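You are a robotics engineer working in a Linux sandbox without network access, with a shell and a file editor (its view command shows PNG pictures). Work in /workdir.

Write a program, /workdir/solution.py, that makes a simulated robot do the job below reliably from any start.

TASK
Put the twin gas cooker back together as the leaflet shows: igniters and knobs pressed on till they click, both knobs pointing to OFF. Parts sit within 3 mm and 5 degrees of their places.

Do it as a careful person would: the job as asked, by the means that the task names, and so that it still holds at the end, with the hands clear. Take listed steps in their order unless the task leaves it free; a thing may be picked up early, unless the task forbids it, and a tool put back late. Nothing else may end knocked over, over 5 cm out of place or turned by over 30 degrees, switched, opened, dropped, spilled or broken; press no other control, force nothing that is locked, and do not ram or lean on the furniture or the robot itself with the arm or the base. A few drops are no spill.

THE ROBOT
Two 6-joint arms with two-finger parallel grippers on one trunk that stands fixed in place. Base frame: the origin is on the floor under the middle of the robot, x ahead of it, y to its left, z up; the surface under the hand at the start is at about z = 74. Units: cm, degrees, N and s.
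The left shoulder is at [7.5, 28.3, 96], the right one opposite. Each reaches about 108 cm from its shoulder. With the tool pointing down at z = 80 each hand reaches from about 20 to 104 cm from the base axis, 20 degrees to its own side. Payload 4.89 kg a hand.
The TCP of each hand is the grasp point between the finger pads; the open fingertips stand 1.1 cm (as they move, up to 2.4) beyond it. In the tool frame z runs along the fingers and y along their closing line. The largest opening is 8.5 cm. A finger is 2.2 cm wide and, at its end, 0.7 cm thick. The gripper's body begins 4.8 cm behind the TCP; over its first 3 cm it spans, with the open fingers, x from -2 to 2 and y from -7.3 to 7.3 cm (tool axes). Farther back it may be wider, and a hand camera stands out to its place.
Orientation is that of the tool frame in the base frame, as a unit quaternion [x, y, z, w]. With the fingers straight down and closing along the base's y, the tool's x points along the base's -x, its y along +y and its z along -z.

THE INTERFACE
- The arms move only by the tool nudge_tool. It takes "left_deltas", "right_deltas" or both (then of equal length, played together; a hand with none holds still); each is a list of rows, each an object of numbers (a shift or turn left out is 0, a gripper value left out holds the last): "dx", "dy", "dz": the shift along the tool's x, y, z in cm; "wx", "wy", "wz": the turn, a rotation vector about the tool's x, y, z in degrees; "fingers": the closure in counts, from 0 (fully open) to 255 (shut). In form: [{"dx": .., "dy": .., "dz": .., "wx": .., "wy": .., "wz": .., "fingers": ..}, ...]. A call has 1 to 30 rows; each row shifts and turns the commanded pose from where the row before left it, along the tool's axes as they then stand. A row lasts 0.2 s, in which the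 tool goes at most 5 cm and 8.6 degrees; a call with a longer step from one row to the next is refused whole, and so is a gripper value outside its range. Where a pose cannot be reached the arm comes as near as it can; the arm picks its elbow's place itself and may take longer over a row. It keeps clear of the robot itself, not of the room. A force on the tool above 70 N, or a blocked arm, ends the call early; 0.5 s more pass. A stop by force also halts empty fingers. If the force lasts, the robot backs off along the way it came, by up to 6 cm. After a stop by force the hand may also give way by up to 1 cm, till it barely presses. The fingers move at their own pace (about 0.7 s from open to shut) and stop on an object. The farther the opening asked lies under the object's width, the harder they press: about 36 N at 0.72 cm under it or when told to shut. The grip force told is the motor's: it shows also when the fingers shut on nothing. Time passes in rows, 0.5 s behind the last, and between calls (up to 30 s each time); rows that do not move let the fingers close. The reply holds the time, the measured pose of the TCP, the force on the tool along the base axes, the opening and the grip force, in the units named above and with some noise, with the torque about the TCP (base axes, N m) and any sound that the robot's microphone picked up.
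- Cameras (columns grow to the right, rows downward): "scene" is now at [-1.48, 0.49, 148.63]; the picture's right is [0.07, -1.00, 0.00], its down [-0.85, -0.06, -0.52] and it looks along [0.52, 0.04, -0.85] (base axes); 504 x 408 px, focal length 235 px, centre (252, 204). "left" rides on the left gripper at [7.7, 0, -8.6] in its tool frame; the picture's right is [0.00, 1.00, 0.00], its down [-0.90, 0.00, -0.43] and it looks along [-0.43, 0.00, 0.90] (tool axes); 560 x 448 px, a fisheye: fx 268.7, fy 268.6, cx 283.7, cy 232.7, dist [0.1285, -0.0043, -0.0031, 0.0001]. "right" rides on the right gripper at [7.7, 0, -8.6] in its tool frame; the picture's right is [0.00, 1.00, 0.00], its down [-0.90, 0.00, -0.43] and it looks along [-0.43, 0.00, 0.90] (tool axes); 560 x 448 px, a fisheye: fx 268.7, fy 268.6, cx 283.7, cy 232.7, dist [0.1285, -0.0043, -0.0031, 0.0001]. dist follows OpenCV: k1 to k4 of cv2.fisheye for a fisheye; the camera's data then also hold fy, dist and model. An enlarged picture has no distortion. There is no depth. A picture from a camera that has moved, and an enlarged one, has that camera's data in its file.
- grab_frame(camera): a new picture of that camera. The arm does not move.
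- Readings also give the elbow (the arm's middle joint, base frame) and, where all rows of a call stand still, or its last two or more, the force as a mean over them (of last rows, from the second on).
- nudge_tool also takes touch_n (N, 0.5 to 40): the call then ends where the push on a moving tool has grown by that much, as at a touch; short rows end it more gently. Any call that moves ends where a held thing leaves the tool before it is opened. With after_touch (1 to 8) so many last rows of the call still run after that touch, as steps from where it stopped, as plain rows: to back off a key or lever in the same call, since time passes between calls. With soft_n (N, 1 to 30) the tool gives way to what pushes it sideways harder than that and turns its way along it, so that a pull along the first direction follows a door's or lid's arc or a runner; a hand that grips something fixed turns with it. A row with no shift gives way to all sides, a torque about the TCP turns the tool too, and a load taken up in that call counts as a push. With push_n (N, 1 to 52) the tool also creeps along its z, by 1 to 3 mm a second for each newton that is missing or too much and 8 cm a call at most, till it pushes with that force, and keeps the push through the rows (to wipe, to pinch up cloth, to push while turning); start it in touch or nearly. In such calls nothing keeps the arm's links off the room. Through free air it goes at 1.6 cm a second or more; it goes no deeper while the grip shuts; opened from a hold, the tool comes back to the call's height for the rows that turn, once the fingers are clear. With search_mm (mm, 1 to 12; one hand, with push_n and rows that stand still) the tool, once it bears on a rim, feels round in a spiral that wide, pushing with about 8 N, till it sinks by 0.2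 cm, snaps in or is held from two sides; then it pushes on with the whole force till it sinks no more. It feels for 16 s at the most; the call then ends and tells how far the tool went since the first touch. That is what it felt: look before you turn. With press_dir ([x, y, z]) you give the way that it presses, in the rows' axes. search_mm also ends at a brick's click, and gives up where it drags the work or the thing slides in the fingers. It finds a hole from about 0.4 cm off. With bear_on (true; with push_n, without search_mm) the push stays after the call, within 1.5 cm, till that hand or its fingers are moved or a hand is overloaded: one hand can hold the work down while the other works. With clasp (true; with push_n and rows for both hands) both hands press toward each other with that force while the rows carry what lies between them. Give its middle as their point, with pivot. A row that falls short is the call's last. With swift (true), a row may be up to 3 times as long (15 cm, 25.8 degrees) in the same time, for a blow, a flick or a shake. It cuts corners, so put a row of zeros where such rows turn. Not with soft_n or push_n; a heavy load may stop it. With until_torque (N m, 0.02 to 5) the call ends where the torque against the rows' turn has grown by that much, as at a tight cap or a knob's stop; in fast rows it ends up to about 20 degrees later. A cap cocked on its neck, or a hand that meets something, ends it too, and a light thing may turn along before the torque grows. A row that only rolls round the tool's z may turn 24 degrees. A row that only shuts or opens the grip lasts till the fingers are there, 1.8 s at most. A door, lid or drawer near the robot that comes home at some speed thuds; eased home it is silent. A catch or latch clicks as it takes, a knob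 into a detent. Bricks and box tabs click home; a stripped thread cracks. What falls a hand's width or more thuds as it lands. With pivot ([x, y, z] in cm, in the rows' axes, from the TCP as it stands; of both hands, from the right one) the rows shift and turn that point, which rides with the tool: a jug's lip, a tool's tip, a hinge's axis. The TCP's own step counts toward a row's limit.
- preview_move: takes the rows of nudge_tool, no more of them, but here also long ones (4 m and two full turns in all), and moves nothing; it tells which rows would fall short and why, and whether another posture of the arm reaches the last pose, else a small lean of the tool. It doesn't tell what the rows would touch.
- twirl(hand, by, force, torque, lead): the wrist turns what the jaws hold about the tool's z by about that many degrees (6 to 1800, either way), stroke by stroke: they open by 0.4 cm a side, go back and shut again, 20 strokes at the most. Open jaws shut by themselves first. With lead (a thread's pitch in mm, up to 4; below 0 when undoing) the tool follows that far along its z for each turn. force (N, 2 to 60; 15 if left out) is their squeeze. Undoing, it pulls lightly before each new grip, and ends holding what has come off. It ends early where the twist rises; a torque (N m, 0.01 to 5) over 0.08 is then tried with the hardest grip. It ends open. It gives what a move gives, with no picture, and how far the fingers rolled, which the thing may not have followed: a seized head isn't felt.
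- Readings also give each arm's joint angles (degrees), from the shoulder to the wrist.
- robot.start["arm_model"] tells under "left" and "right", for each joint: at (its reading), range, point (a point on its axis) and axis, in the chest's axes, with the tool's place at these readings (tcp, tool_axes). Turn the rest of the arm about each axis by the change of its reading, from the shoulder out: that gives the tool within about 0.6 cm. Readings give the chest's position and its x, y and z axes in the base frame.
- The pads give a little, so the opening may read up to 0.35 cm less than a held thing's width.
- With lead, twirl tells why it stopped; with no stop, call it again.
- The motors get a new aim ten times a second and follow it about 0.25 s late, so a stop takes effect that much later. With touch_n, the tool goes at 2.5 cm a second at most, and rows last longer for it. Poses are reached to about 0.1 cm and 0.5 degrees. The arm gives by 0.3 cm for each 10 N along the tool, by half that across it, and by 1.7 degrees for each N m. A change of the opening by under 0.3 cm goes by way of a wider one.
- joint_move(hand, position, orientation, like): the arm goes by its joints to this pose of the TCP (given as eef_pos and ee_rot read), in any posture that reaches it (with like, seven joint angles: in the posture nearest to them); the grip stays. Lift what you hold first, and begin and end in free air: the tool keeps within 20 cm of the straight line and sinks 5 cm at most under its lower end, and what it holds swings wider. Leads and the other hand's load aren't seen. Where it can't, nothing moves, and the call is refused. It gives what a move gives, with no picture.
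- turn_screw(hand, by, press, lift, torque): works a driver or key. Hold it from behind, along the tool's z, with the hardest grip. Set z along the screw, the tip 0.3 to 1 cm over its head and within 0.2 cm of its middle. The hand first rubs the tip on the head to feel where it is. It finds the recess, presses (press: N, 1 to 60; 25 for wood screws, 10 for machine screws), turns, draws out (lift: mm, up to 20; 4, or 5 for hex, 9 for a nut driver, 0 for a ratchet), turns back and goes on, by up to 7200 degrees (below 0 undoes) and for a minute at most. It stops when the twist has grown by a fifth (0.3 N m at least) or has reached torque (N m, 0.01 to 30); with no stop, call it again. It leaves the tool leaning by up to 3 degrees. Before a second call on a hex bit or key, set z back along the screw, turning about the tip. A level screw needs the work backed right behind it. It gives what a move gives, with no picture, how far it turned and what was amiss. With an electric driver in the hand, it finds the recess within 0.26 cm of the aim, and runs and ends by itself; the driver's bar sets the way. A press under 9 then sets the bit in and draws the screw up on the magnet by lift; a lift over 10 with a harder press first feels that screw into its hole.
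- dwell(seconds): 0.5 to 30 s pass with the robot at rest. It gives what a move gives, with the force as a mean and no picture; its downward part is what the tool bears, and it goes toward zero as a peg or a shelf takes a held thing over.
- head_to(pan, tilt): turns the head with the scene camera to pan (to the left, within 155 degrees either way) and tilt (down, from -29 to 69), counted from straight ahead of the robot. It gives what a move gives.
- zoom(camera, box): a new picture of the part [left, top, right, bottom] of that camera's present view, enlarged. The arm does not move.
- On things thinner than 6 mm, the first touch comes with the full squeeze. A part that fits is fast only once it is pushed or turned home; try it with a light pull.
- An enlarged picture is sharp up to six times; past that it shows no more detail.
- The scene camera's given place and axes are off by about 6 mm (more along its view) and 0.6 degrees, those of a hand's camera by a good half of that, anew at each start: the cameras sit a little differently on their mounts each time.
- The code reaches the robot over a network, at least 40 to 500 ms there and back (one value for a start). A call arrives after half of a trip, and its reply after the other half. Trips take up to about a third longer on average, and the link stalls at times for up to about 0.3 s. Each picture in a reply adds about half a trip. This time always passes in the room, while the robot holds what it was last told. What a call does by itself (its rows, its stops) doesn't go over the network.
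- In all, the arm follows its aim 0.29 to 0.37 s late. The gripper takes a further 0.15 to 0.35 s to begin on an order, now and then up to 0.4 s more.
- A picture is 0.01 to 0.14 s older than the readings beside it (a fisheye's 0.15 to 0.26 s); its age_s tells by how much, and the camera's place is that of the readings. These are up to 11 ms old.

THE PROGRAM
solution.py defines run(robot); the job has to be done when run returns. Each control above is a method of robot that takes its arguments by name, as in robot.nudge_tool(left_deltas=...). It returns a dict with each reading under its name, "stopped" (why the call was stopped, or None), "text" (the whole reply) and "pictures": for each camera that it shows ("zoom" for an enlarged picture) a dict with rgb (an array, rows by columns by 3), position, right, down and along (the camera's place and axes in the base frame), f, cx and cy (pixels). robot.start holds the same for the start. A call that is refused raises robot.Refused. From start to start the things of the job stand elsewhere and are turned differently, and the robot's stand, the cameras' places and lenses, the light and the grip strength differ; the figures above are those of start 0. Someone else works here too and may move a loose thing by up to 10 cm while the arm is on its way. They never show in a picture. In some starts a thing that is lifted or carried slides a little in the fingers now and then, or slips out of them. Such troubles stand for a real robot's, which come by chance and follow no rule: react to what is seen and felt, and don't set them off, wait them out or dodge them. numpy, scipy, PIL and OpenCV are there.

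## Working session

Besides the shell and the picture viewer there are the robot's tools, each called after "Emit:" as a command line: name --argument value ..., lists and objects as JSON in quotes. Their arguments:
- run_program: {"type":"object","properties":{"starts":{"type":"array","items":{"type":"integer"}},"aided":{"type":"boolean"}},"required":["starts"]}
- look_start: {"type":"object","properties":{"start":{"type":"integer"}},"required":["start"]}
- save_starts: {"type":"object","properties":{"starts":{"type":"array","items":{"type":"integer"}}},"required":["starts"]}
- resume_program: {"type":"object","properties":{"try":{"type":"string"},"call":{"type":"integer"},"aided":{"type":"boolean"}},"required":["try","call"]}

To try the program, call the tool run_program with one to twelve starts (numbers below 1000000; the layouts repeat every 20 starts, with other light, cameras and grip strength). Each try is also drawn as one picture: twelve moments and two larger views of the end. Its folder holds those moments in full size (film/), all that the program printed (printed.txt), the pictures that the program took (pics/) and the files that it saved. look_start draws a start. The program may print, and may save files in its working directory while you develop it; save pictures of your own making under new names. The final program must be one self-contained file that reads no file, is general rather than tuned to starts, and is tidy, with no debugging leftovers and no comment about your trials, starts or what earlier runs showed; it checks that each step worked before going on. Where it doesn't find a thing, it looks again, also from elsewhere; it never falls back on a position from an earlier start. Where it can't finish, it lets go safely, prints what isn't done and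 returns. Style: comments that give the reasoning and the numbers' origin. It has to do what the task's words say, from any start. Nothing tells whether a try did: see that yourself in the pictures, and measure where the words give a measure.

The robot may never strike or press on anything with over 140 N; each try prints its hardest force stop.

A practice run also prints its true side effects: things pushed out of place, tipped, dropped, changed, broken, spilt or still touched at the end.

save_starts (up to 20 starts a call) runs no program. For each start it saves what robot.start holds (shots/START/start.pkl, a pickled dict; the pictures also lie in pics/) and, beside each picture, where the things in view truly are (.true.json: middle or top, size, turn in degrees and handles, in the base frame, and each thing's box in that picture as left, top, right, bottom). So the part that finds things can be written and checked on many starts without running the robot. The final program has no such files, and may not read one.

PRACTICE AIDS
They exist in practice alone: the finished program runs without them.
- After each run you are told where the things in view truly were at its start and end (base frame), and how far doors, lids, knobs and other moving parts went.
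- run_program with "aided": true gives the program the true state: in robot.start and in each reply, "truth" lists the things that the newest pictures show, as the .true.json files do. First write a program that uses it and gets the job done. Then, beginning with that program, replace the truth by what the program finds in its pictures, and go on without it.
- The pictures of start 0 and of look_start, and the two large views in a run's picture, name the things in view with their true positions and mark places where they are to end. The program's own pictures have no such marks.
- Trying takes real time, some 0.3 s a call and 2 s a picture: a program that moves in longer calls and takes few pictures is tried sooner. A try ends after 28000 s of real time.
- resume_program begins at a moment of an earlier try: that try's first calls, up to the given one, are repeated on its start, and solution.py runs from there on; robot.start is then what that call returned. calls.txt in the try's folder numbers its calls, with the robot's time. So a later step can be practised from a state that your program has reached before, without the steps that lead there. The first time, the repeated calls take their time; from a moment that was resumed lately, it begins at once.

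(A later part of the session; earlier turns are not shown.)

```bash
cd /workdir && ls && cat build.sh && wc -l src/* && cat src/s6_job.py
```

```text
build.sh
dev
pics
runs
shots
solution.py
src
start0
#!/bin/bash
# build.sh [dev]
cd /workdir
if [ "$1" = dev ]; then cat src/s?_*.py dev/devlog.py > solution.py; else cat src/s?_*.py | grep -v '#DEV' > solution.py; fi
python3 -m pyflakes solution.py 2>/dev/null; python3 -c "import ast;ast.parse(open('solution.py').read())"; wc -l solution.py
  232 src/s1_geo.py
  112 src/s2_things.py
  283 src/s3_see.py
  190 src/s4_arm.py
  316 src/s5_world.py
  620 src/s6_job.py
 1753 total
# ---------------------------------------------------------------- the job

TABLE = 74.0  # as told; the hand cameras then measure it
ATTEMPTS = 14  # for each seat, counting those that only clear the way
# Where the hands look over the table from, in the cooker's frame, each on its own side.
LOOKOUTS = [[(-1, 36, 31)], [(-22, 22, 22), (-22, 48, 24)], [(8, 44, 22), (-26, 0, 22)]]
# Angles between the fingers and a part's axis, for a part that can't be taken straight.
SLANTS = (0, 25, -25, 45, -45, 70, -70, 95, -95, 120, -120, 135, -135)
# One that lies close along the cooker's side leaves room for the fingers only at its two ends.
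ENDWISE = 'endwise'


@dataclass
class Plan:
    """An arm, the part's pose in its tool frame and its width between the pads, how far it is
    leaned on the way, and its frame at both ends."""
    arm: Arm
    grasp: Pose
    width: float
    lean: float
    source: Pose = None
    target: Pose = None

    def tool(self, pose, lean=0):
        return leaned(pose, self.grasp, lean) @ self.grasp.inv()


def grasps(kind, slant):
    """The tool's poses on a part, with the width between the pads. Unless it is taken straight,
    the pads hold it near one of their corners, which would else dip under it."""
    def by_corners(pose, width):
        return [(pose @ Pose((x, 0, 0.3 - tip_depth(width))), width) for x in (0.75, -0.75)]

    sides = (kind.wall, -kind.wall) if kind.wall else (0,)
    if slant is ENDWISE:
        return [] if kind.wall else by_corners(Pose(kind.middle, turn(x=90) @ DOWN), kind.height)
    if slant:
        height, width = kind.waist
        return [grasp for y in sides
                for grasp in by_corners(Pose((0, y, height), turn(y=slant) @ DOWN), width)]
    return [(Pose((0, y, kind.tips + tip_depth(kind.grip)), turn(z=flip) @ DOWN), kind.grip)
            for y in sides for flip in ((0, 180) if kind is KNOB else (0,))]


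def spun(poses):
    return [pose.turned(z=yaw) for pose in poses for yaw in range(-180, 180, 15)]


def tipped(kind, pose, slant):
    """A part set down as nearly upright as a tool at that slant to it can get. Beyond 48 degrees
    from the vertical the hand's camera would meet the table."""
    angles = (-90, 0) if slant is ENDWISE else (0, np.clip(slant, -48, 48) - slant)
    new = pose.turned(*angles)
    return new.raised(pose.p[2] - new(kind.shape.points(3))[:, 2].min())


def leaned(pose, grasp, angle, on_table=False):
    """A pan lifted on its pinched side, its far side resting on the guard's rim or the table."""
    side = np.sign(grasp.inv().p[1])
    new = pose.turned(x=side * angle, about=np.array([0, -6.5 * side, 0.7]))
    far = [(0, -6.3 * side, 0), (0, -8 * side, 0.7)]  # the corners of its foot and of its floor
    return new.raised(pose(far)[:, 2].min() - new(far)[:, 2].min()) if on_table else new


def leaning(pose, grasp):
    """How far a pan's pinched side is lifted."""
    return np.degrees(np.arcsin(pose.R[2, 1])) * np.sign(grasp.inv().p[1])


def aimed(point, distance, R):
    """The tool pose, turned by R from straight down, whose camera looks at the point."""
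    return Pose(point - R @ DOWN @ LENS([0, 0, distance]), R @ DOWN)


def hover(kind):
    """The lift that brings the fingertips 3.5 cm over the part, where the camera sees all of it."""
    return kind.height - kind.tips + 3.5


class Job:
    def __init__(self, robot):
        self.robot = robot
        self.arms = [Arm(robot, 'left'), Arm(robot, 'right')]
        self.world = None

    # ---- looking

    def find_cooker(self):
        """Finds the cooker to about 2 cm with the head camera, and the leaflet behind it."""
        picture = self.robot.start['pictures']['scene']
        for pan, nod in ((0, 45), (25, 50), (-25, 50), (0, 60)):
            axes = np.array([picture[axis] for axis in ('right', 'down', 'along')]).T
            views = [View(picture, Pose(picture['position'], axes))]
            poses = [Pose((60, 0, TABLE + COOKER_HEIGHT), turn(z=a)) for a in range(-24, 25, 3)]
            score, cooker = search(COOKER, poses, views, grid(0.8, 28, 36), blur=1.2)[0]
            if score > 0.55:
                behind = cooker @ Pose((20, 0, -COOKER_HEIGHT))
                poses = [behind.turned(z=a) for a in range(-12, 13, 3)]
                score, leaflet = search(LEAFLET_FACE, poses, views, grid(0.8, 10, 20),
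                                        [(COOKER, cooker)], 1.2)[0]
                if score < SURE:  # unseen, it is taken to stand as near as it can
                    leaflet = cooker @ Pose((11, 0, -COOKER_HEIGHT))
                self.world = World(cooker, leaflet)
                return
            self.robot.head_to(pan=pan, tilt=nod)
            picture = self.robot.grab_frame(camera='scene')['pictures']['scene']
        raise Setback('the cooker is nowhere to be seen')

    def lookout(self, arm, x, y, z):
        return Pose(self.world.cooker([x, y * arm.side, z]), turn(y=10) @ DOWN)

    def over_cooker(self, distance, yaw=0, roll=0, y=0):
        """The tool pose whose camera looks at the cooker, between its burners and its spindles."""
        cooker = self.world.cooker
        return aimed(cooker([-6, y, 0]), distance, cooker.R @ turn(z=yaw) @ turn(x=roll))

    def views_from(self, arms, poses, most=None, at=None):
        """Pictures from the poses, each by the first of the arms that can take it."""
        views = []
        for pose in filter(self.world.has_room, poses):
            for arm in [arm for arm in arms if arm.reaches(pose) and len(views) != most]:
                self.park(self.other(arm))
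                if arm.can_follow(self.route(arm, pose, 8.5)):
                    self.travel(arm, pose, opening=8.5)
                    views.append(arm.look(at))
                    break
        return views

    def views_of(self, point, distance, enlarged=False):
        """Three pictures of a point from different sides, each from as near as there is room. The
        hand has to lean for a point near the arm's base or near the wall."""
        world, poses = self.world, []
        for pitch, yaw in product((0, 30, -25), (-70, 0, 70, 140, -140)):
            R = turn(y=pitch) @ turn(z=yaw)
            line = [aimed(point, distance + more, R) for more in (0, 4, 8)]
            if world.in_sight(point + 0.5 * UP, line[0](LENS.p)):
                poses += list(filter(world.has_room, line))[:1]
        arms = sorted(self.arms, key=lambda arm: -arm.side * point[1])
        return self.views_from(arms, poses, 3, point if enlarged else None)

    def look_round(self, places):
        """Adds views of the table from the places; the first of all also show the burners."""
        world, first = self.world, not self.world.views
        for arm in self.arms:
            poses = [self.lookout(arm, *place) for place in places]
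            poses += [self.over_cooker(27, y=9 * arm.side)] if first else []
            world.views += self.views_from([arm], poses)

    def calibrate(self):
        """Measures the cooker, and how each hand camera sits on its mount, from the same pictures.
        Turning the hand tells the two apart, and rolling it to the sides gives the height."""
        world, cookers = self.world, []
        spread = (0.5, 0.5, 0.3, 0, 0, 1.5, 0.25, 0.25, 0.45, 0.3, 0.3, 0.3)  # the mounts' as told
        for arm in self.arms:
            arm.mount = np.zeros(6)
            poses = [self.over_cooker(22, yaw, roll) for yaw in (-70, 70) for roll in (-25, 25)]
            views = self.views_from([arm], [self.over_cooker(30), *poses[:2], self.over_cooker(19),
                                            *poses[2:], self.lookout(arm, *LOOKOUTS[0][0])])
            turned = [world.cooker.turned(z=a) for a in range(-3, 4)]
            cooker = search(COOKER, turned, views[:1], grid(0.25, 10, 10), blur=1.5)[0][1]
            cooker, change = align(cooker, views)
            arm.adjust(change, views)
            # The plain marks can be drawn in from afar; the rings' close rims would be mixed up.
            for shape, reaches in ((MARKS, (10, 8, 6, 4, 3, 2, 2)), (COOKER, (2, 1.5, 1.5))):
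                cooker, change = refine(shape, cooker, views, spread, reaches=reaches)
                arm.adjust(change, views)
            dev(f'cal {arm.name} n={len(views)} {likeness(COOKER, cooker, views)[0]:.2f} mount {arm.mount.round(2)} {dev_cooker(arm, cooker)}')  #DEV
            if len(views) < 3 or likeness(COOKER, cooker, views)[0] < 0.75:  # a true fit has 0.9
                raise Setback(f'the {arm.name} camera could not be set right on the cooker')
            cookers.append(cooker)
        if apart(*cookers) > 0.3:
            raise Setback('the two hands see the cooker in different places')
        cooker = blend(*cookers, 0.5)
        world.leaflet = cooker @ world.cooker.inv() @ world.leaflet  # the head's error is common
        world.cooker = cooker

    def survey(self):
        """Finds the parts on the table, looking from more places while some are missing."""
        world = self.world
        for places in LOOKOUTS:
            self.look_round(places)
            if not world.first_views:
                world.first_views = list(world.views)
                world.measure_table()
                dev(f'table {world.near} {world.far} leaflet {world.leaflet.p.round(1)}')  #DEV
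            world.find_parts()
            dev_found(self)  #DEV
            if not world.lost:
                return

    def review(self):
        """Checks that everything is where it should be, and seeks what isn't."""
        world = self.world
        world.views = []
        self.look_round(LOOKOUTS[0])
        world.follow_cooker(world.views)
        world.check_loose()
        for _ in range(2):  # a lost part may hide a seat, or may have knocked another out
            for part in sorted(world.lost, key=lambda part: -part.kind.radius):
                self.seek(part)
            if world.lost:
                return
            world.check_seats()

    def seek(self, lost):
        """Looks for a part where something has changed, and then everywhere, from more places."""
        world = self.world
        if not self.inspect(lost, world.changes()):
            if len(world.views) <= len(world.first_views):
                self.look_round(LOOKOUTS[1] + LOOKOUTS[2])
            last_seen = np.r_[lost.middle[:2], world.cooker.p[2]]
            self.inspect(lost, world.views + self.views_of(last_seen, 30))

    def inspect(self, lost, views):
        """Takes a close look at what seems to be the part, beginning round where it was lost;
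        tells whether it was found."""
        world, kind = self.world, lost.kind
        squares = sorted(world.suspects(kind, views), key=lambda p: apart(Pose(p), lost.pose))
        for first in range(0, len(squares), 24):
            tried = []
            for score, pose in world.sightings(kind, squares[first:first + 24], views):
                middle = pose(kind.middle)
                again = any(apart(Pose(middle), place) < 2 for place in tried)
                if score < 0.25 or again or len(tried) == 2:
                    continue
                tried.append(Pose(middle))
                dev(f'sighted {kind.name} {score:.2f} {middle.round(1)} {dev_part(self.arms, kind, pose)}', True)  #DEV
                near = self.views_of(middle, 18 + kind.radius, enlarged=not kind.wall)
                score, pose = world.identify(kind, middle, near) if len(near) > 1 else (0, pose)
                dev(f'inspected {kind.name} {score:.2f} n={len(near)} {pose(kind.middle).round(1)} {dev_part(self.arms, kind, pose)}', True)  #DEV
                if score > SURE:
                    world.lost.remove(lost)
                    world.enter(Part(kind, pose, lost.clicked))
                    return True
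        return False

    def study_grasp(self, arm):
        """Sees how the part really sits in the fingers."""
        kind, pose, others = arm.held, arm.load, self.world.fixtures()
        views = [arm.look_at(kind, pose)]
        pinch = arm.grasp.inv()([0, 0, tip_depth(kind.grip) - 0.6])
        if kind.wall:  # it may sag from the pads, and swing and twist between them
            angles = product((-4, -2, 0, 2, 4), (-6, -3, 0, 3, 6), (-4, -2, 0, 2, 4))
            poses = [pose.turned(*three, about=pinch) for three in angles]
            shifts, spread = grid(0.15, 0, 0, 0.45), (0.05, 0.05, 0.15, 2, 2, 2)
        else:  # the pads centre it along their closing line, and it slides mostly down
            poses, shifts = [pose], grid(0.08, 0, 0.24, 0.8)
            spread = (0.06, 0.06, 0.15, 0.3, 1.5, 2 if kind is KNOB else 0)
        rough = search(kind.shape, poses, views, shifts @ arm.tool.R.T, others)[:5]
        poses = [refine(kind.shape, pose, views, spread, others, pinch)[0] for _, pose in rough]
        fits = search(kind.shape, poses, views, np.zeros((1, 3)), others)
        score, pose = finest(kind.shape, fits, views, others)
        dev(f'grasp {kind.name} {score:.2f} change {(arm.load.inv() @ pose).p.round(2)} {rotvec(arm.load.R.T @ pose.R).round(1)} {dev_part(arm, kind, pose)}')  #DEV
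        if score > SURE:
            arm.grasp = arm.tool.inv() @ pose

    # ---- moving

    def other(self, arm):
        return self.arms[arm is self.arms[0]]

    def route(self, arm, goal, opening):
        """Up, across and down, no higher than need be: what slips then falls the least."""
        world, start = self.world, arm.aim @ arm.grasp
        body = arm.grasp.inv()(hand_points(max(arm.width, opening or 0)))
        if arm.held:
            body = np.vstack([body, arm.held.shape.points(3)])
        stops = [start, goal]
        ends = world.cooker.inv()([start.p, goal.p])
        if ends[:, 0].max() > 3 and apart(start, goal) > 8:  # pass in front of the leaflet
            stops[1:1] = [Pose(world.cooker([min(x, 1), y, z]), pose.R)
                          for (x, y, z), pose in zip(ends, stops)]
        for z in world.table + np.arange(2, 45, 0.5):
            route = [pose.raised(max(z - pose.p[2], 0)) for pose in stops]
            swept = [blend(a, b, t)(body) for a, b in zip(route, route[1:])
                     for t in np.linspace(0, 1, 2 + int(np.abs(a(body) - b(body)).max()))]
            if world.clearance(np.vstack(swept)) > (2.5 if arm.held is PAN else 1.2):
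                break
        return [*route, goal]

    def travel(self, arm, goal, opening=None):
        pace = 2.5 if arm.held is PAN else 3.5 if arm.held else 4.8
< truncated lines 304-349 >
...orted({0, plan.lean})]
            slope = 180 - tilt(tools[0].R)
            points = np.vstack([tool(hand) for tool in tools])
            if (slope < 62 and points[:, 2].min() > self.world.table - 0.1
                    and all(map(arm.reaches, tools))):
                room = self.world.clearance(points, part)
                strain = max(abs(arm.roll(tool)) / 300 + abs(arm.stretch(tool) - 55) / 100
                             for tool in tools)
                if room > 0.02:
                    found.append((min(room, 1.5) - strain - slope / 60, frame))
        return best(found)[:4]

    def handy_spots(self, part, sliding=False):
        """Free places on the table where one of the arms has an easy reach."""
        world, body = self.world, part.kind.shape.points(3) + 0.3 * UP

        def handy(spot):
            way = [blend(part.pose, spot, t)(body) for t in np.linspace(0.1, 1, 12) if sliding]
            return (36 < min(np.linalg.norm(spot.p[:2] - arm.base) for arm in self.arms) < 72
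                    and all(world.clearance(points, part) > 0.5 for points in way))

        return list(islice(filter(handy, world.free_spots(part)), 10))

    # ---- handling

    def approach(self, part, plan):
        """Looks at the part from just above; tells whether it is where the plan has it."""
        arm, kind, world = plan.arm, part.kind, self.world
        self.travel(arm, plan.tool(plan.source).back(hover(kind)), opening=plan.width + 1.6)
        score, pose = world.locate(kind, plan.source, [arm.look_at(kind, plan.source)], 1.2,
                                   world.things(but=part))
        dev(f'close {kind.name} {score:.2f} moved {apart(pose, plan.source):.2f} {dev_part(arm, kind, pose)}')  #DEV
        if score < SURE:
            raise Setback(f'the {kind.name} is not where it was seen', part)
        part.pose = pose
        if plan.width != KNOB.grip:  # the yaw of a round grip is the plan's to choose
            pose = pose.turned(z=heading(pose.R.T @ plan.source.R))
        near = apart(pose, plan.source) < 1 and between(pose.R, plan.source.R) < 12
        plan.source = pose
        return near

    def grip(self, part, plan):
        arm, kind, world = plan.arm, part.kind, self.world
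        tool = plan.tool(plan.source)
        arm.move(tool.back(hover(kind) - 3))
        if arm.move(tool, pace=0.5, touch_n=5) and np.linalg.norm(arm.tool.p - tool.p) > 0.2:
            arm.move(tool, pace=0.5, touch_n=5)  # a second landing is more exact
        if np.linalg.norm(arm.tool.p - tool.p) > 0.6:
            raise Setback(f'the fingers could not get down to the {kind.name}', part)
        arm.set_fingers(0)
        if not max(plan.width - 0.4, 0.1) < arm.width < plan.width + 0.4:  # the pads give 0.35 cm
            raise Setback(f'the fingers missed the {kind.name}', part)
        if kind.wall:  # any piece of a wall feels the same, and pinching it swings the part round
            score, plan.source = world.locate(kind, plan.source, [arm.look()], 1.2,
                                              world.things(but=part))
            dev(f'gripped {score:.2f} {dev_part(arm, kind, plan.source)}')  #DEV
            if score < SURE:
                raise Setback(f'the {kind.name} is not in the fingers as it should be', part)
        arm.held, arm.grasp, arm.clicked = kind, arm.tool.inv() @ plan.source, False
        world.loose.remove(part)
        if plan.lean:  # as the pads take the pan's weight, it will sag by 5.5 degrees
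            pinch = arm.grasp.inv()([0, 0, tip_depth(plan.width) - 0.6])
            arm.grasp = arm.grasp.turned(x=5.5 * np.sign(pinch[1]), about=pinch)

    def lift(self, plan, start):
        """Takes the load off what it rests on, leaning it first if it is to be leaned."""
        arm = plan.arm
        more = max(plan.lean - leaning(start, arm.grasp), 0) if plan.lean else 0
        arc = [leaned(start, arm.grasp, angle, on_table=True)
               for angle in np.linspace(0, more, 2 + int(more / 6))[1:]]
        if not arm.move(*arc, arc[-1].raised(2), pace=1.5):
            raise Setback(f'the {arm.held.name} could not be lifted')
        if plan.lean:
            self.study_grasp(arm)

    def lower(self, plan, target, on_table):
        """Brings the load down till it touches, levelling it on the way if it leans; tells whether
        it got level. A gap under the leaning pan is worth less the steeper it stands."""
        arm = plan.arm
        if not plan.lean:
            arm.move(target.raised(arm.held.lead + 0.4))
        else:
            for gap in (0.3, 0.7, 1.2):
                angles = np.arange(np.clip(leaning(arm.load, arm.grasp), 1, plan.lean), 0, -6)
                arc = [leaned(target, arm.grasp, angle, on_table)
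                       .raised(gap / np.cos(np.radians(angle))) for angle in angles]
                if arm.move(*arc, pace=1.0, touch_n=10):
                    break
                dev(f'ARC TOUCH gap {gap} at {leaning(arm.load, arm.grasp):.0f}', True)  #DEV
            else:
                return False
        arm.move(target.raised(-0.4), pace=0.3, touch_n=3)
        return True

    def push_home(self, arm, seat):
        """Presses the load into its seat; tells whether it went in, and clicked if it has to."""
        def gap():
            return arm.load.p[2] - seat.p[2]

        dev(f'touch gap {gap():.2f}')  #DEV
        for _ in range(4):  # giving way sideways lets a chamfer lead it in
            before = gap()
            arm.press(12 if arm.held.clicks else 5 if arm.held.wall else 8, rows=5, soft_n=1.5)
            if gap() < 0.15 or gap() > before - 0.1:
                break
        if gap() > 0.25 and not arm.clicked and not arm.held.wall:  # it stands on a rim
            dev(f'SEARCH {arm.held.name} gap {gap():.2f}', True)  #DEV
            arm.press(10, search_mm=4)
        dev(f'pressed gap {gap():.2f} clicked {arm.clicked}')  #DEV
        if not arm.held.clicks:
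            return gap() < 0.25
        for force in (20, 28):  # the catch holds it off by a millimetre till it is pushed enough
            if not arm.clicked and gap() < 0.4:
                arm.press(force, rows=8, soft_n=2)
                dev(f'harder {arm.held.name} {force} gap {gap():.2f} clicked {arm.clicked}', True)  #DEV
        return arm.clicked

    def release(self, plan, target):
        """Opens just enough to clear the neighbours, draws back, and sees where the part stands."""
        arm, kind = plan.arm, plan.arm.held
        arm.send([{'dz': 0.0}] * 3, soft_n=1)  # a strained hand would flick the part as it opens
        arm.let_go(plan.width + 0.9)
        part = Part(kind, target, arm.clicked)
        arm.move(arm.tool.back(hover(kind)))
        if tilt(target.R) > 5:
            raise Setback(f'the {kind.name} has been moved but is not upright yet', part)
        score, pose = self.world.locate(kind, target, [arm.look_at(kind, target)], 0.8,
                                        self.world.things())
        dev(f'released {kind.name} {score:.2f} {dev_part(arm, kind, pose)}')  #DEV
        if score < SURE:
            raise Setback(f'the {kind.name} is not where it was let go', part)
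        return replace(part, pose=pose)

    def set_down(self, plan, target):
        """Carries the load to a place on the table and leaves it there."""
        arm = plan.arm
        self.travel(arm, leaned(target, arm.grasp, plan.lean, True).raised(arm.held.lead + 2))
        self.lower(plan, target, on_table=True)
        self.world.enter(self.release(plan, target))

    def restand(self, part):
        """Stands a part that can't go to its seat as it is on a handy place of the table, or at
        least turns it toward upright. A pan that stands on the table is slid. If no hand can get
        at the part, a neighbour is moved out of the way instead."""
        world, stuck = self.world, part

        def gap(other):
            return apart(Pose(other.middle), Pose(stuck.middle)) - other.kind.radius

        # The open fingers' links reach 6 cm beyond what they take.
        near = [p for p in world.loose if p is not stuck and gap(p) < stuck.kind.radius + 6]
        for part in [stuck] + sorted(near, key=gap):
            kind, sliding = part.kind, part.kind is PAN and world.stands(part)
            spots = self.handy_spots(part, sliding)
            plan = self.plan(part, spots, (*SLANTS, ENDWISE), carry=not sliding)
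            if plan:
                break
        else:
            raise Setback(f'no hand can take the {stuck.kind.name}', stuck)
        dev(f'RESTAND {kind.name} {plan.arm.name} tilt {tilt(plan.source.R):.0f}->{tilt(plan.target.R):.0f} tool {180 - tilt(plan.tool(plan.source).R):.0f}->{180 - tilt(plan.tool(plan.target).R):.0f} to {plan.target.p.round(0)}', True)  #DEV
        if not self.approach(part, plan):
            return
        self.grip(part, plan)
        if sliding:
            plan.arm.move(plan.source.raised(0.4), plan.target.raised(0.4), pace=1.5)
            self.lower(plan, plan.target, on_table=True)
            world.enter(self.release(plan, plan.target))
        else:
            self.lift(plan, plan.source)
            self.set_down(plan, plan.target)

    def insert(self, plan, kind, side):
        """Takes the load to its seat and pushes it home; returns the seat's pose if it went in."""
        world, arm = self.world, plan.arm
        spin = world.seat(kind, side).inv() @ plan.target
        for _ in range(3):
            over = leaned(world.seat(kind, side) @ spin, arm.grasp, plan.lean).raised(kind.lead + 3)
            self.travel(arm, over)
            self.study_grasp(arm)
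            world.follow_cooker([arm.look()], [(kind.shape, arm.load)])
            seat = world.seat(kind, side) @ spin
            if apart(leaned(seat, arm.grasp, plan.lean), over) < 1:
                if self.lower(plan, seat, on_table=False) and self.push_home(arm, seat):
                    return seat
                dev(f'RETRY {kind.name} {dev_part(arm, kind, arm.load)}', True)  #DEV
                self.lift(plan, arm.load)
        raise Setback(f'the {kind.name} would not go in')

    def install(self, kind, side, slack):
        """One attempt at filling a seat. What has fallen is cleared away first, from the top."""
        world = self.world
        fallen = [part for part in world.loose if not world.stands(part)]
        parts = [part for part in world.loose if part.kind is kind]
        if fallen:
            part = max(fallen, key=lambda part: part.pose(part.kind.shape.points(3))[:, 2].max())
        elif parts:
            part = max(parts, key=lambda part: side * part.pose.p[1])
        else:
            raise Setback(f'no {kind.name} is to be seen')
        plan = part.kind is kind and self.plan(part, [world.seat(kind, side)])
        if not plan:
            return self.restand(part)
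        dev(f'== {kind.name} {side} {plan.arm.name} yaws {heading(plan.source.R):.0f} {heading(plan.target.R):.0f} lean {plan.lean:.0f}')  #DEV
        if not self.approach(part, plan):
            return
        self.grip(part, plan)
        try:
            self.lift(plan, plan.source)
            seat = self.insert(plan, kind, side)
        except Setback:
            if plan.arm.held:
                for _, spot in self.stances(part, plan, spun(self.handy_spots(part)), 0.9)[:1]:
                    self.set_down(plan, spot)
                    world.lose(world.loose[-1])  # to be looked at anew: it may be the wrong way up
            raise
        part = self.release(plan, seat)
        world.enter(part, slack)
        dev(f"{'end' if (kind, side) in world.seated else 'NOT SEATED'} {kind.name} {(world.seat(kind, side).inv() @ part.pose).p.round(2)} {tilt(part.pose.R):.1f} {heading(world.cooker.R.T @ part.pose.R):.1f} clicked {part.clicked}", (kind, side) not in world.seated)  #DEV

    def back_off(self):
        """Leaves whatever is held on what lies under it, and lifts both hands out of the work."""
        for arm in self.arms:
            if arm.held:
                self.world.lose(Part(arm.held, arm.load))
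                with suppress(Setback):
                    arm.move(arm.load.raised(self.world.table - arm.load.p[2]), pace=0.5, touch_n=3)
            if arm.held or arm.reading('gripper_force') > 5:
                arm.let_go(arm.width + 1)
            rise = self.world.table + 20 - arm.tool.p[2]
            if rise > 0:
                drawn = arm.tool.back(min(rise, 3))
                if not arm.move(drawn, drawn.raised(rise), pace=2.5):
                    # A leaning hand may have its wrist against the robot, so it comes upright.
                    arm.move(Pose(drawn.p + rise * UP, turn(z=heading(drawn.R)) @ DOWN), pace=2.5)

    def prepare(self):
        for arm in self.arms:
            arm.set_fingers(0)
            arm.strength = arm.reading('gripper_force')
        dev(f'grip {[arm.strength for arm in self.arms]}', True)  #DEV
        for last in (False, False, True):
            try:
                self.find_cooker()
                self.calibrate()
                return self.survey()
            except Setback as setback:
                if last:
                    raise
                print(f'Looking again: {setback}.')

    def assemble(self):
        world, attempts = self.world, Counter()
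        doubtful = bool(world.lost)
        while attempts[None] < 3 * ATTEMPTS:
            try:
                if doubtful or not world.empty_seats():  # the finished cooker is looked over too
                    self.review()
                    doubtful = False
                if not world.empty_seats():
                    return
                seat = world.empty_seats()[0]
                attempts[seat] += 1
                if attempts[seat] > ATTEMPTS:
                    return
                # A part that looks a little off is set anew; if it stays so, the measure is off.
                self.install(*seat, slack=0.22 if attempts[seat] < 3 else 0.3)
            except Setback as setback:
                print(f'Looking again: {setback}.')
                dev(f'SETBACK {setback}')  #DEV
                if setback.lost:
                    world.lose(setback.lost)
                attempts[None] += 1
                self.back_off()
                doubtful = True


def run(robot):
    job = Job(robot)
    try:
        job.prepare()
        job.assemble()
    except (Setback, robot.Refused) as reason:
        print(f'Stopping: {reason}.')
    if job.world is None:
        print('Not done: nothing has been put on the cooker.')
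        return
    with suppress(Setback, robot.Refused):
        job.back_off()
        for arm in job.arms:
            job.park(arm)
    left = [f"the {'left' if side > 0 else 'right'} {kind.name}"
            for kind, side in job.world.empty_seats()]
    print(f"Not done: {', '.join(left)}." if left else 'The cooker is together.')
```

```bash
cd /workdir && cat src/s5_world.py
```

```text
# ---------------------------------------------------------------- what stands on the table

SURE = 0.45  # a thing's likeness is 0.6 to 0.95 in its true place; clutter seldom reaches this


class Relief:
    """A height map of the known things, on which a fallen part of some kind can be laid."""

    def __init__(self, world, kind):
        self.kind, self.table = kind, world.table
        self.step = 0.5 if kind.wall else 0.25
        self.size = int(320 / self.step)  # wide enough for all that the arms reach
        self.heights = np.full(self.size ** 2, self.table, np.float32)
        for shape, pose in world.things():
            points = pose(shape.points(0.7 * self.step))
            np.maximum.at(self.heights, self.cells(points + 160), points[:, 2])
        # The map fattens things by a cell; what is left after thinning them is surely solid.
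        self.solid = cv2.erode(self.heights.reshape(self.size, -1), np.ones((3, 3))).ravel()
        # Turns so close that the rim moves by half a centimetre from one to the next. The guard
        # is the same either way up, and a pan steeper than 60 degrees couldn't be taken anyway.
        angle = 5 if kind.wall else 10
        self.turns = tilts(angle, {GUARD: 90, PAN: 60}.get(kind, 180))
        axes = self.turns[:, :, 2]
        self.neighbours = axes @ axes.T > np.cos(np.radians(1.6 * angle))
        self.body, self.undersides = kind.shape.points(0.7 * self.step), []
        for R in self.turns:
            points = (self.body[np.argsort(self.body @ R[2])] - kind.middle) @ R.T
            cells, lowest = np.unique(self.cells(points), return_index=True)
            self.undersides.append((cells, points[lowest, 2].astype(np.float32)))

    def cells(self, points):
        return np.round(points[:, :2] / self.step).astype(int) @ (self.size, 1)

    def sunk(self, pose):
        """How deep the part would stick in other things."""
        points = pose(self.body)
        return (self.solid[self.cells(points + 160)] - points[:, 2]).max()

    def rests(self, square, reach):
        """The ways in which the part can lie with its middle over a square, as poses, each with its
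        shifts. It lies still where no slightly different turn would bring its middle lower."""
        middles = grid(self.step, reach, reach) + square
        under = self.cells(middles + 160)[:, None]
        heights = np.array([(self.heights[under + cells] - depths).max(1)
                            for cells, depths in self.undersides])
        for R, z, neighbours in zip(self.turns, heights, self.neighbours):
            still = (z < heights[neighbours].min(0) + 0.03) & (z < self.table + 20)
            if still.any():
                places = np.c_[middles[still, :2], z[still]]
                yield Pose(places.mean(0) - R @ self.kind.middle, R), places - places.mean(0)


class World:
    """Where the cooker, the leaflet and the parts are. A part is loose, seated, or lost since it
    was last seen. A seat is a kind and a side: 1 for the left burner and -1 for the right."""

    def __init__(self, cooker, leaflet):
        self.cooker, self.leaflet = cooker, leaflet
        self.loose, self.seated, self.lost = [], [], []
        self.views, self.first_views = [], []  # of the last look round, and of the first
        self.near, self.far = np.full(2, -np.inf), np.full(2, np.inf)  # the table's corners

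    @property
    def table(self):
        return self.cooker.p[2] - COOKER_HEIGHT

    def seat(self, kind, side):
        return self.cooker @ Pose(np.multiply(kind.seat, (1, side, 1)))

    def empty_seats(self):
        return [(kind, side) for kind in ORDER for side in (-1, 1)
                if (kind, side) not in self.seated]

    def in_seat(self, pose, kind, side, slack=0.3):
        """Within the task's 3 mm and 5 degrees."""
        off = self.seat(kind, side).inv() @ pose
        return (np.hypot(*off.p[:2]) < slack and abs(off.p[2]) < 0.3 and tilt(off.R) < 4
                and (kind is not KNOB or abs(heading(off.R)) < 5))

    def stands(self, part):
        """Upright on the table."""
        return abs(part.pose.p[2] - self.table) < 0.4 and tilt(part.pose.R) < 5

    def enter(self, part, slack=0.3):
        """Books a part that has been seen from near as seated or as loose."""
        if part.clicked and part.kind.clicks:  # its catch holds it more exactly than it is seen
            slack = 0.4
        seats = [seat for seat in self.empty_seats()
                 if seat[0] is part.kind and self.in_seat(part.pose, *seat, slack)]
        if seats and (part.clicked or not part.kind.clicks):
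            self.seated += seats
        else:
            self.loose.append(Part(part.kind, part.pose))

    def lose(self, part):
        self.loose = [other for other in self.loose if other is not part]
        self.lost.append(part)

    def fixtures(self, but=None):
        """The leaflet, the cooker and the seated parts, each as a shape and a pose."""
        return [(LEAFLET, self.leaflet), (COOKER, self.cooker)] + [
            (seat[0].shape, self.seat(*seat)) for seat in self.seated if seat != but]

    def things(self, but=None):
        return self.fixtures(but) + [(p.kind.shape, p.pose) for p in self.loose if p is not but]

    def clearance(self, points, but=None):
        wall = self.far[0] - points[:, 0].max()  # it rises right behind the table
        return min(wall, *(shape.distance(pose.inv()(points)) for shape, pose in self.things(but)))

    def has_room(self, tool):
        """For the open hand, with a margin for what may lie about unknown."""
        return self.clearance(tool(hand_points(8.5))) > 3

    def in_sight(self, point, eye):
        return not any(shape.hides(pose.inv()([point]), pose.inv()(eye))[0]
                       for shape, pose in self.things())

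    def inset(self, points):
        """How far inside the table's border the points lie."""
        return np.minimum(points[..., :2] - self.near, self.far - points[..., :2]).min(-1)

    def measure_table(self):
        """The table stands square to the robot, and spans the rows and columns of a centimetre
        grid in which more than stray bits are green."""
        points = grid(1, 60, 100) + (*self.cooker.p[:2].round(), self.table)
        shown = [view.shows(points, self.fixtures()) for view in self.views]
        green = [seen * view.coloured('table', points[:, None])
                 for view, seen in zip(self.views, shown)]
        points = points[np.sum(green, 0) > 0.9 * np.sum(shown, 0)]
        for axis in (0, 1):
            lines, counts = np.unique(points[:, axis], return_counts=True)
            self.near[axis], self.far[axis] = lines[counts > 0.2 * counts.max()][[0, -1]] + (-1, 1)

    def green(self, points):
        """The largest share of the points that one of the views shows as bare table."""
        shown = [(view, view.shows(points, self.fixtures()[:2])) for view in self.views]
        return max((view.coloured('table', points[seen]) * seen.mean()
                    for view, seen in shown if seen.any()), default=0)

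    def free_spots(self, part):
        """Places of bare table with room for the part and the fingers, the nearest first. They
        keep well off the table's border, since a part may roll when it is let go."""
        radius, origin = part.kind.radius, np.r_[part.pose.p[:2], self.table]
        disc = np.vstack([circle(r, count=24) for r in np.linspace(1, radius + 3, 5)])
        for shift in sorted(grid(4, 48, 48), key=np.linalg.norm)[int(self.stands(part)):]:
            points = origin + shift + disc
            beside = points[np.linalg.norm(points - origin, axis=1) > radius + 1]
            if (self.inset(origin + shift) > 13 and self.clearance(points, part) > 0.8
                    and self.green(beside) > 0.85):
                yield Pose(origin + shift)

    # ---- following what is known

    def follow_cooker(self, views, others=()):
        """The cooker stands loose, so it is sought again wherever it seems to have left."""
        tubes = [(kind.seat[0], side * kind.seat[1], *tube[2:4], *np.add(tube[4:], kind.seat[2]))
                 for kind, side in self.seated for tube in kind.shape.tubes]
        body = Shape(COOKER.tubes + tubes, COOKER.rims, COOKER.lines, COOKER.boxes)
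        before = likeness(body, self.cooker, views, others=others)[0]
        angles, shifts, blur = ((-1, 0, 1), grid(0.12, 0.6, 0.6), 1) if before > 0.6 else (
            range(-16, 17, 2), grid(0.4, 12, 12), 2)
        turned = [self.cooker.turned(z=angle) for angle in angles]
        pose = search(body, turned, views, shifts, others, blur)[0][1]
        pose, _ = refine(body, pose, views, (0.5, 0.5, 0, 0, 0, 1.5), others)
        after = likeness(body, pose, views, others=others)[0]
        shift = np.linalg.norm(pose(circle(11)) - self.cooker(circle(11)), axis=1).max()
        dev(f'cooker {before:.2f} -> {after:.2f} shift {shift:.2f}')  #DEV
        # The first measure was made with more views, so it stands unless the misfit is halved.
        if shift > 0.2 and 1 - after < (1 - before) / 2:
            self.cooker = pose
            dev(f'COOKER MOVED {shift:.2f}', True)  #DEV

    def locate(self, kind, pose, views, reach, others):
        """A part within reach of the pose: its likeness and its pose. One picture tells height and
        tilt poorly, so these are only changed if that fits clearly better."""
        rough = search(kind.shape, [pose], views, grid(0.1, reach, reach), others, peaks=4)
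        fits = [settle(kind, pose, views, (0.3, 0.3, 0, 0, 0), others) for _, pose in rough]
        score, pose = finest(kind.shape, fits, views, others)
        cocked = [pose.turned(*angle * way[:2], about=kind.radius * way[[1, 0, 2]] * (1, -1, 0))
                  for way in circle(1, count=8) for angle in (3, 6, 10)]  # raised on one side
        rough = search(kind.shape, [pose, *cocked], views, grid(0.1, 0.4, 0.4), others, 1.5)[:3]
        fits = [settle(kind, pose, views, (0.3, 0.3, 0.2, 3, 3), others) for _, pose in rough]
        # The freedom alone gains up to 0.1; a pan cocked by 3 degrees gains 0.15 to 0.3.
        return finest(kind.shape, [(score, pose), *fits], views, others, lead=0.12)

    def has_left(self, kind, pose, but, slack):
        """Whether the views show the part's place, and the part isn't right in it."""
        views, others = nearest(self.views, pose.p), self.things(but)
        if max(view.outline(kind.shape, pose, others)[2] for view in views) < 0.4:
            return False
        score, seen = self.locate(kind, pose, views, slack, others)
        off = pose.inv() @ seen
        dev(f'check {kind.name} {score:.2f} {off.p.round(2)} {tilt(off.R):.1f}')  #DEV
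        return score < SURE or np.linalg.norm(off.p) > slack or tilt(off.R) > 4

    def check_loose(self):
        for part in [part for part in self.loose if self.has_left(part.kind, part.pose, part, 0.8)]:
            dev(f'LEFT {part.kind.name}', True)  #DEV
            self.lose(part)

    def check_seats(self):
        """Takes back the seats whose parts have left them, as far as these lie open to view."""
        def covered(kind, side):
            above = ORDER[ORDER.index(kind) + 1:-1] if kind is not IGNITER else [GUARD]
            return any((other, side) in self.seated for other in above
                       if (kind, other) != (CAP, GUARD))

        for seat in [seat for seat in self.seated
                     if not covered(*seat) and self.has_left(seat[0], self.seat(*seat), seat, 0.4)]:
            dev(f'UNSEATED {seat[0].name} {seat[1]}', True)  #DEV
            self.seated.remove(seat)
            self.lose(Part(seat[0], self.seat(*seat), clicked=True))

    # ---- finding what is not

    def squares(self, side):
        """The middles of squares that cover the table."""
        middles = grid(side, 60, 100) + (*self.cooker.p[:2], self.table)
        return middles[self.inset(middles) > 0]

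    def unexplained(self, view, border=2):
        """The view without the known things' edges, the leaflet's print and the table's border."""
        ground, back = view.ground(self.table), self.leaflet.inv()
        leaflet = LEAFLET.hides(back(ground.reshape(-1, 3)), back(view.camera.p))
        return view.ignoring(view.traced(self.things()) | leaflet.reshape(ground.shape[:2])
                             | (np.abs(self.inset(ground)) < border))

    def changes(self):
        """The views of the last look round, with only what has come since the first."""
        return [view.ignoring(view.unchanged(old, self.table + COOKER_HEIGHT / 2))
                for view in self.views for old in self.first_views
                if apart(view.camera, old.camera) < 2]

    def find_parts(self):
        """Searches for all the parts as they stand at first: upright on the table."""
        def vacant(kind, pose):
            return all(apart(pose, part.pose) > 0.8 * (kind.radius + part.kind.radius)
                       for part in self.loose)

        self.loose, self.lost = [], []
        squares, others = self.squares(5), self.fixtures()
        # Those with a colour of their own come first, as the plainer ones also fit over them.
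        for kind in (KNOB, RING, PAN, CAP, BASE, GUARD, IGNITER):
            rough = best(search(kind.shape, [Pose(p)], nearest(self.views, p), grid(0.35, 2.5, 2.5),
                                others, 1.2)[0] for p in squares)
            rough = [pose for _, pose in rough if vacant(kind, pose)][:10]
            wanted = 2
            for score, pose in best(settle(kind, pose, nearest(self.views, pose.p),
                                           (0.5, 0.5, 0, 0, 0), others) for pose in rough):
                if (wanted and score > SURE and vacant(kind, pose)
                        and self.green(pose(circle(kind.radius + 1.2))) > 0.3):
                    self.loose.append(Part(kind, pose))
                    wanted -= 1
                    dev(f'found {kind.name} {score:.2f} {pose.p.round(1)}')  #DEV
            self.lost += [Part(kind, self.cooker) for _ in range(wanted)]

    def suspects(self, kind, views):
        """The squares round which the views show enough that is neither table nor ignored."""
        relief, points = Relief(self, kind), self.squares(0.5)
        points[:, 2] = relief.heights[relief.cells(points + 160)] + 1
        odd = np.zeros(len(points), bool)
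        for view in map(self.unexplained, views):
            strange = sample(~view.ignored * (1 - view.colours['table']), view.project(points))
            odd |= view.shows(points) & (strange[:, 0] > 0.5)
        return [p for p in self.squares(4) if 6 * kind.radius  # less than any part's own area
                < np.sum(np.hypot(*(points[odd] - p).T[:2]) < kind.radius + 2)]

    def sightings(self, kind, squares, views):
        """The likeliest poses of a part that may lie any way up, and on anything, in the
        squares, each with its likeness."""
        relief, others, rough = Relief(self, kind), self.things(), []
        border = 0 if kind.wall else 2  # a straight edge can only pass for a piece of a small rim
        fresh = [self.unexplained(view, border) for view in views]
        for square in squares:
            some = nearest(fresh, square, 3)
            blur = (2.5 if kind.wall else 1.5) * some[0].zoom
            ways = best((likeness(kind.shape, way[0], some[:1], way[1], blur=blur).max(), way)
                        for way in relief.rests(square, 2))
            found = best(search(kind.shape, [pose], some, shifts, others, blur)[0]
                         for _, (pose, shifts) in ways[:max(8, 100 // len(squares))])
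            rough += found[:max(2, 12 // len(squares))]
        found = [self.polish(kind, pose, fresh) for _, pose in best(rough)[:12]]
        found = [(score - max(relief.sunk(pose) - 0.25, 0), pose) for score, pose in found]
        # The map is too coarse to let a part sink into its seat.
        seats = [self.seat(*seat) for seat in self.empty_seats() if seat[0] is kind]
        return best(found + [self.polish(kind, seat, views) for seat in seats
                             if any(apart(seat, Pose(square)) < 3 for square in squares)])

    def identify(self, kind, place, views):
        """The likeness and the pose of a part in close views. Turned over it has much the same
        outline, so of the two ways up it is given the one that accounts for more edges."""
        def evidence(found):
            edges = sum(len(view.outline(kind.shape, found[1], self.things())[0]) for view in views)
            return (found[0] - SURE) * edges

        found = self.sightings(kind, [place], views)[:1] or [(0, Pose(place))]
        if not kind.wall and found[0][0] > SURE:
            over = found[0][1].turned(x=180, about=kind.middle)
            found.append(self.polish(kind, over, [self.unexplained(view) for view in views]))
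            dev(f'flip {[(round(float(f[0]), 2), round(tilt(f[1].R)), round(evidence(f))) for f in found]}')  #DEV
        return max(found, key=evidence)

    def polish(self, kind, pose, views):
        """The exact pose of a fallen part. Lying level is believed unless a tilt fits better."""
        views, others = nearest(views, pose.p, 3), self.things()
        angle, reach = (2.5, 0.45) if kind.wall else (5, 0.3)
        turned = [pose.turned(*angle * way[:2], about=kind.middle) for way in grid(1, 1, 1)]
        rough = search(kind.shape, turned, views, grid(0.15, reach, reach, 0.45), others,
                       views[0].zoom)
        fits = [settle(kind, near, views, (0.2, 0.2, 0.2, angle, angle), others, kind.middle)
                for _, near in rough[:3]]
        level = [] if 1 < tilt(pose.R) < 179 else [self.locate(kind, pose, views, 0.5, others)]
        return finest(kind.shape, level + fits, views, others, lead=0.07 * len(level))
```

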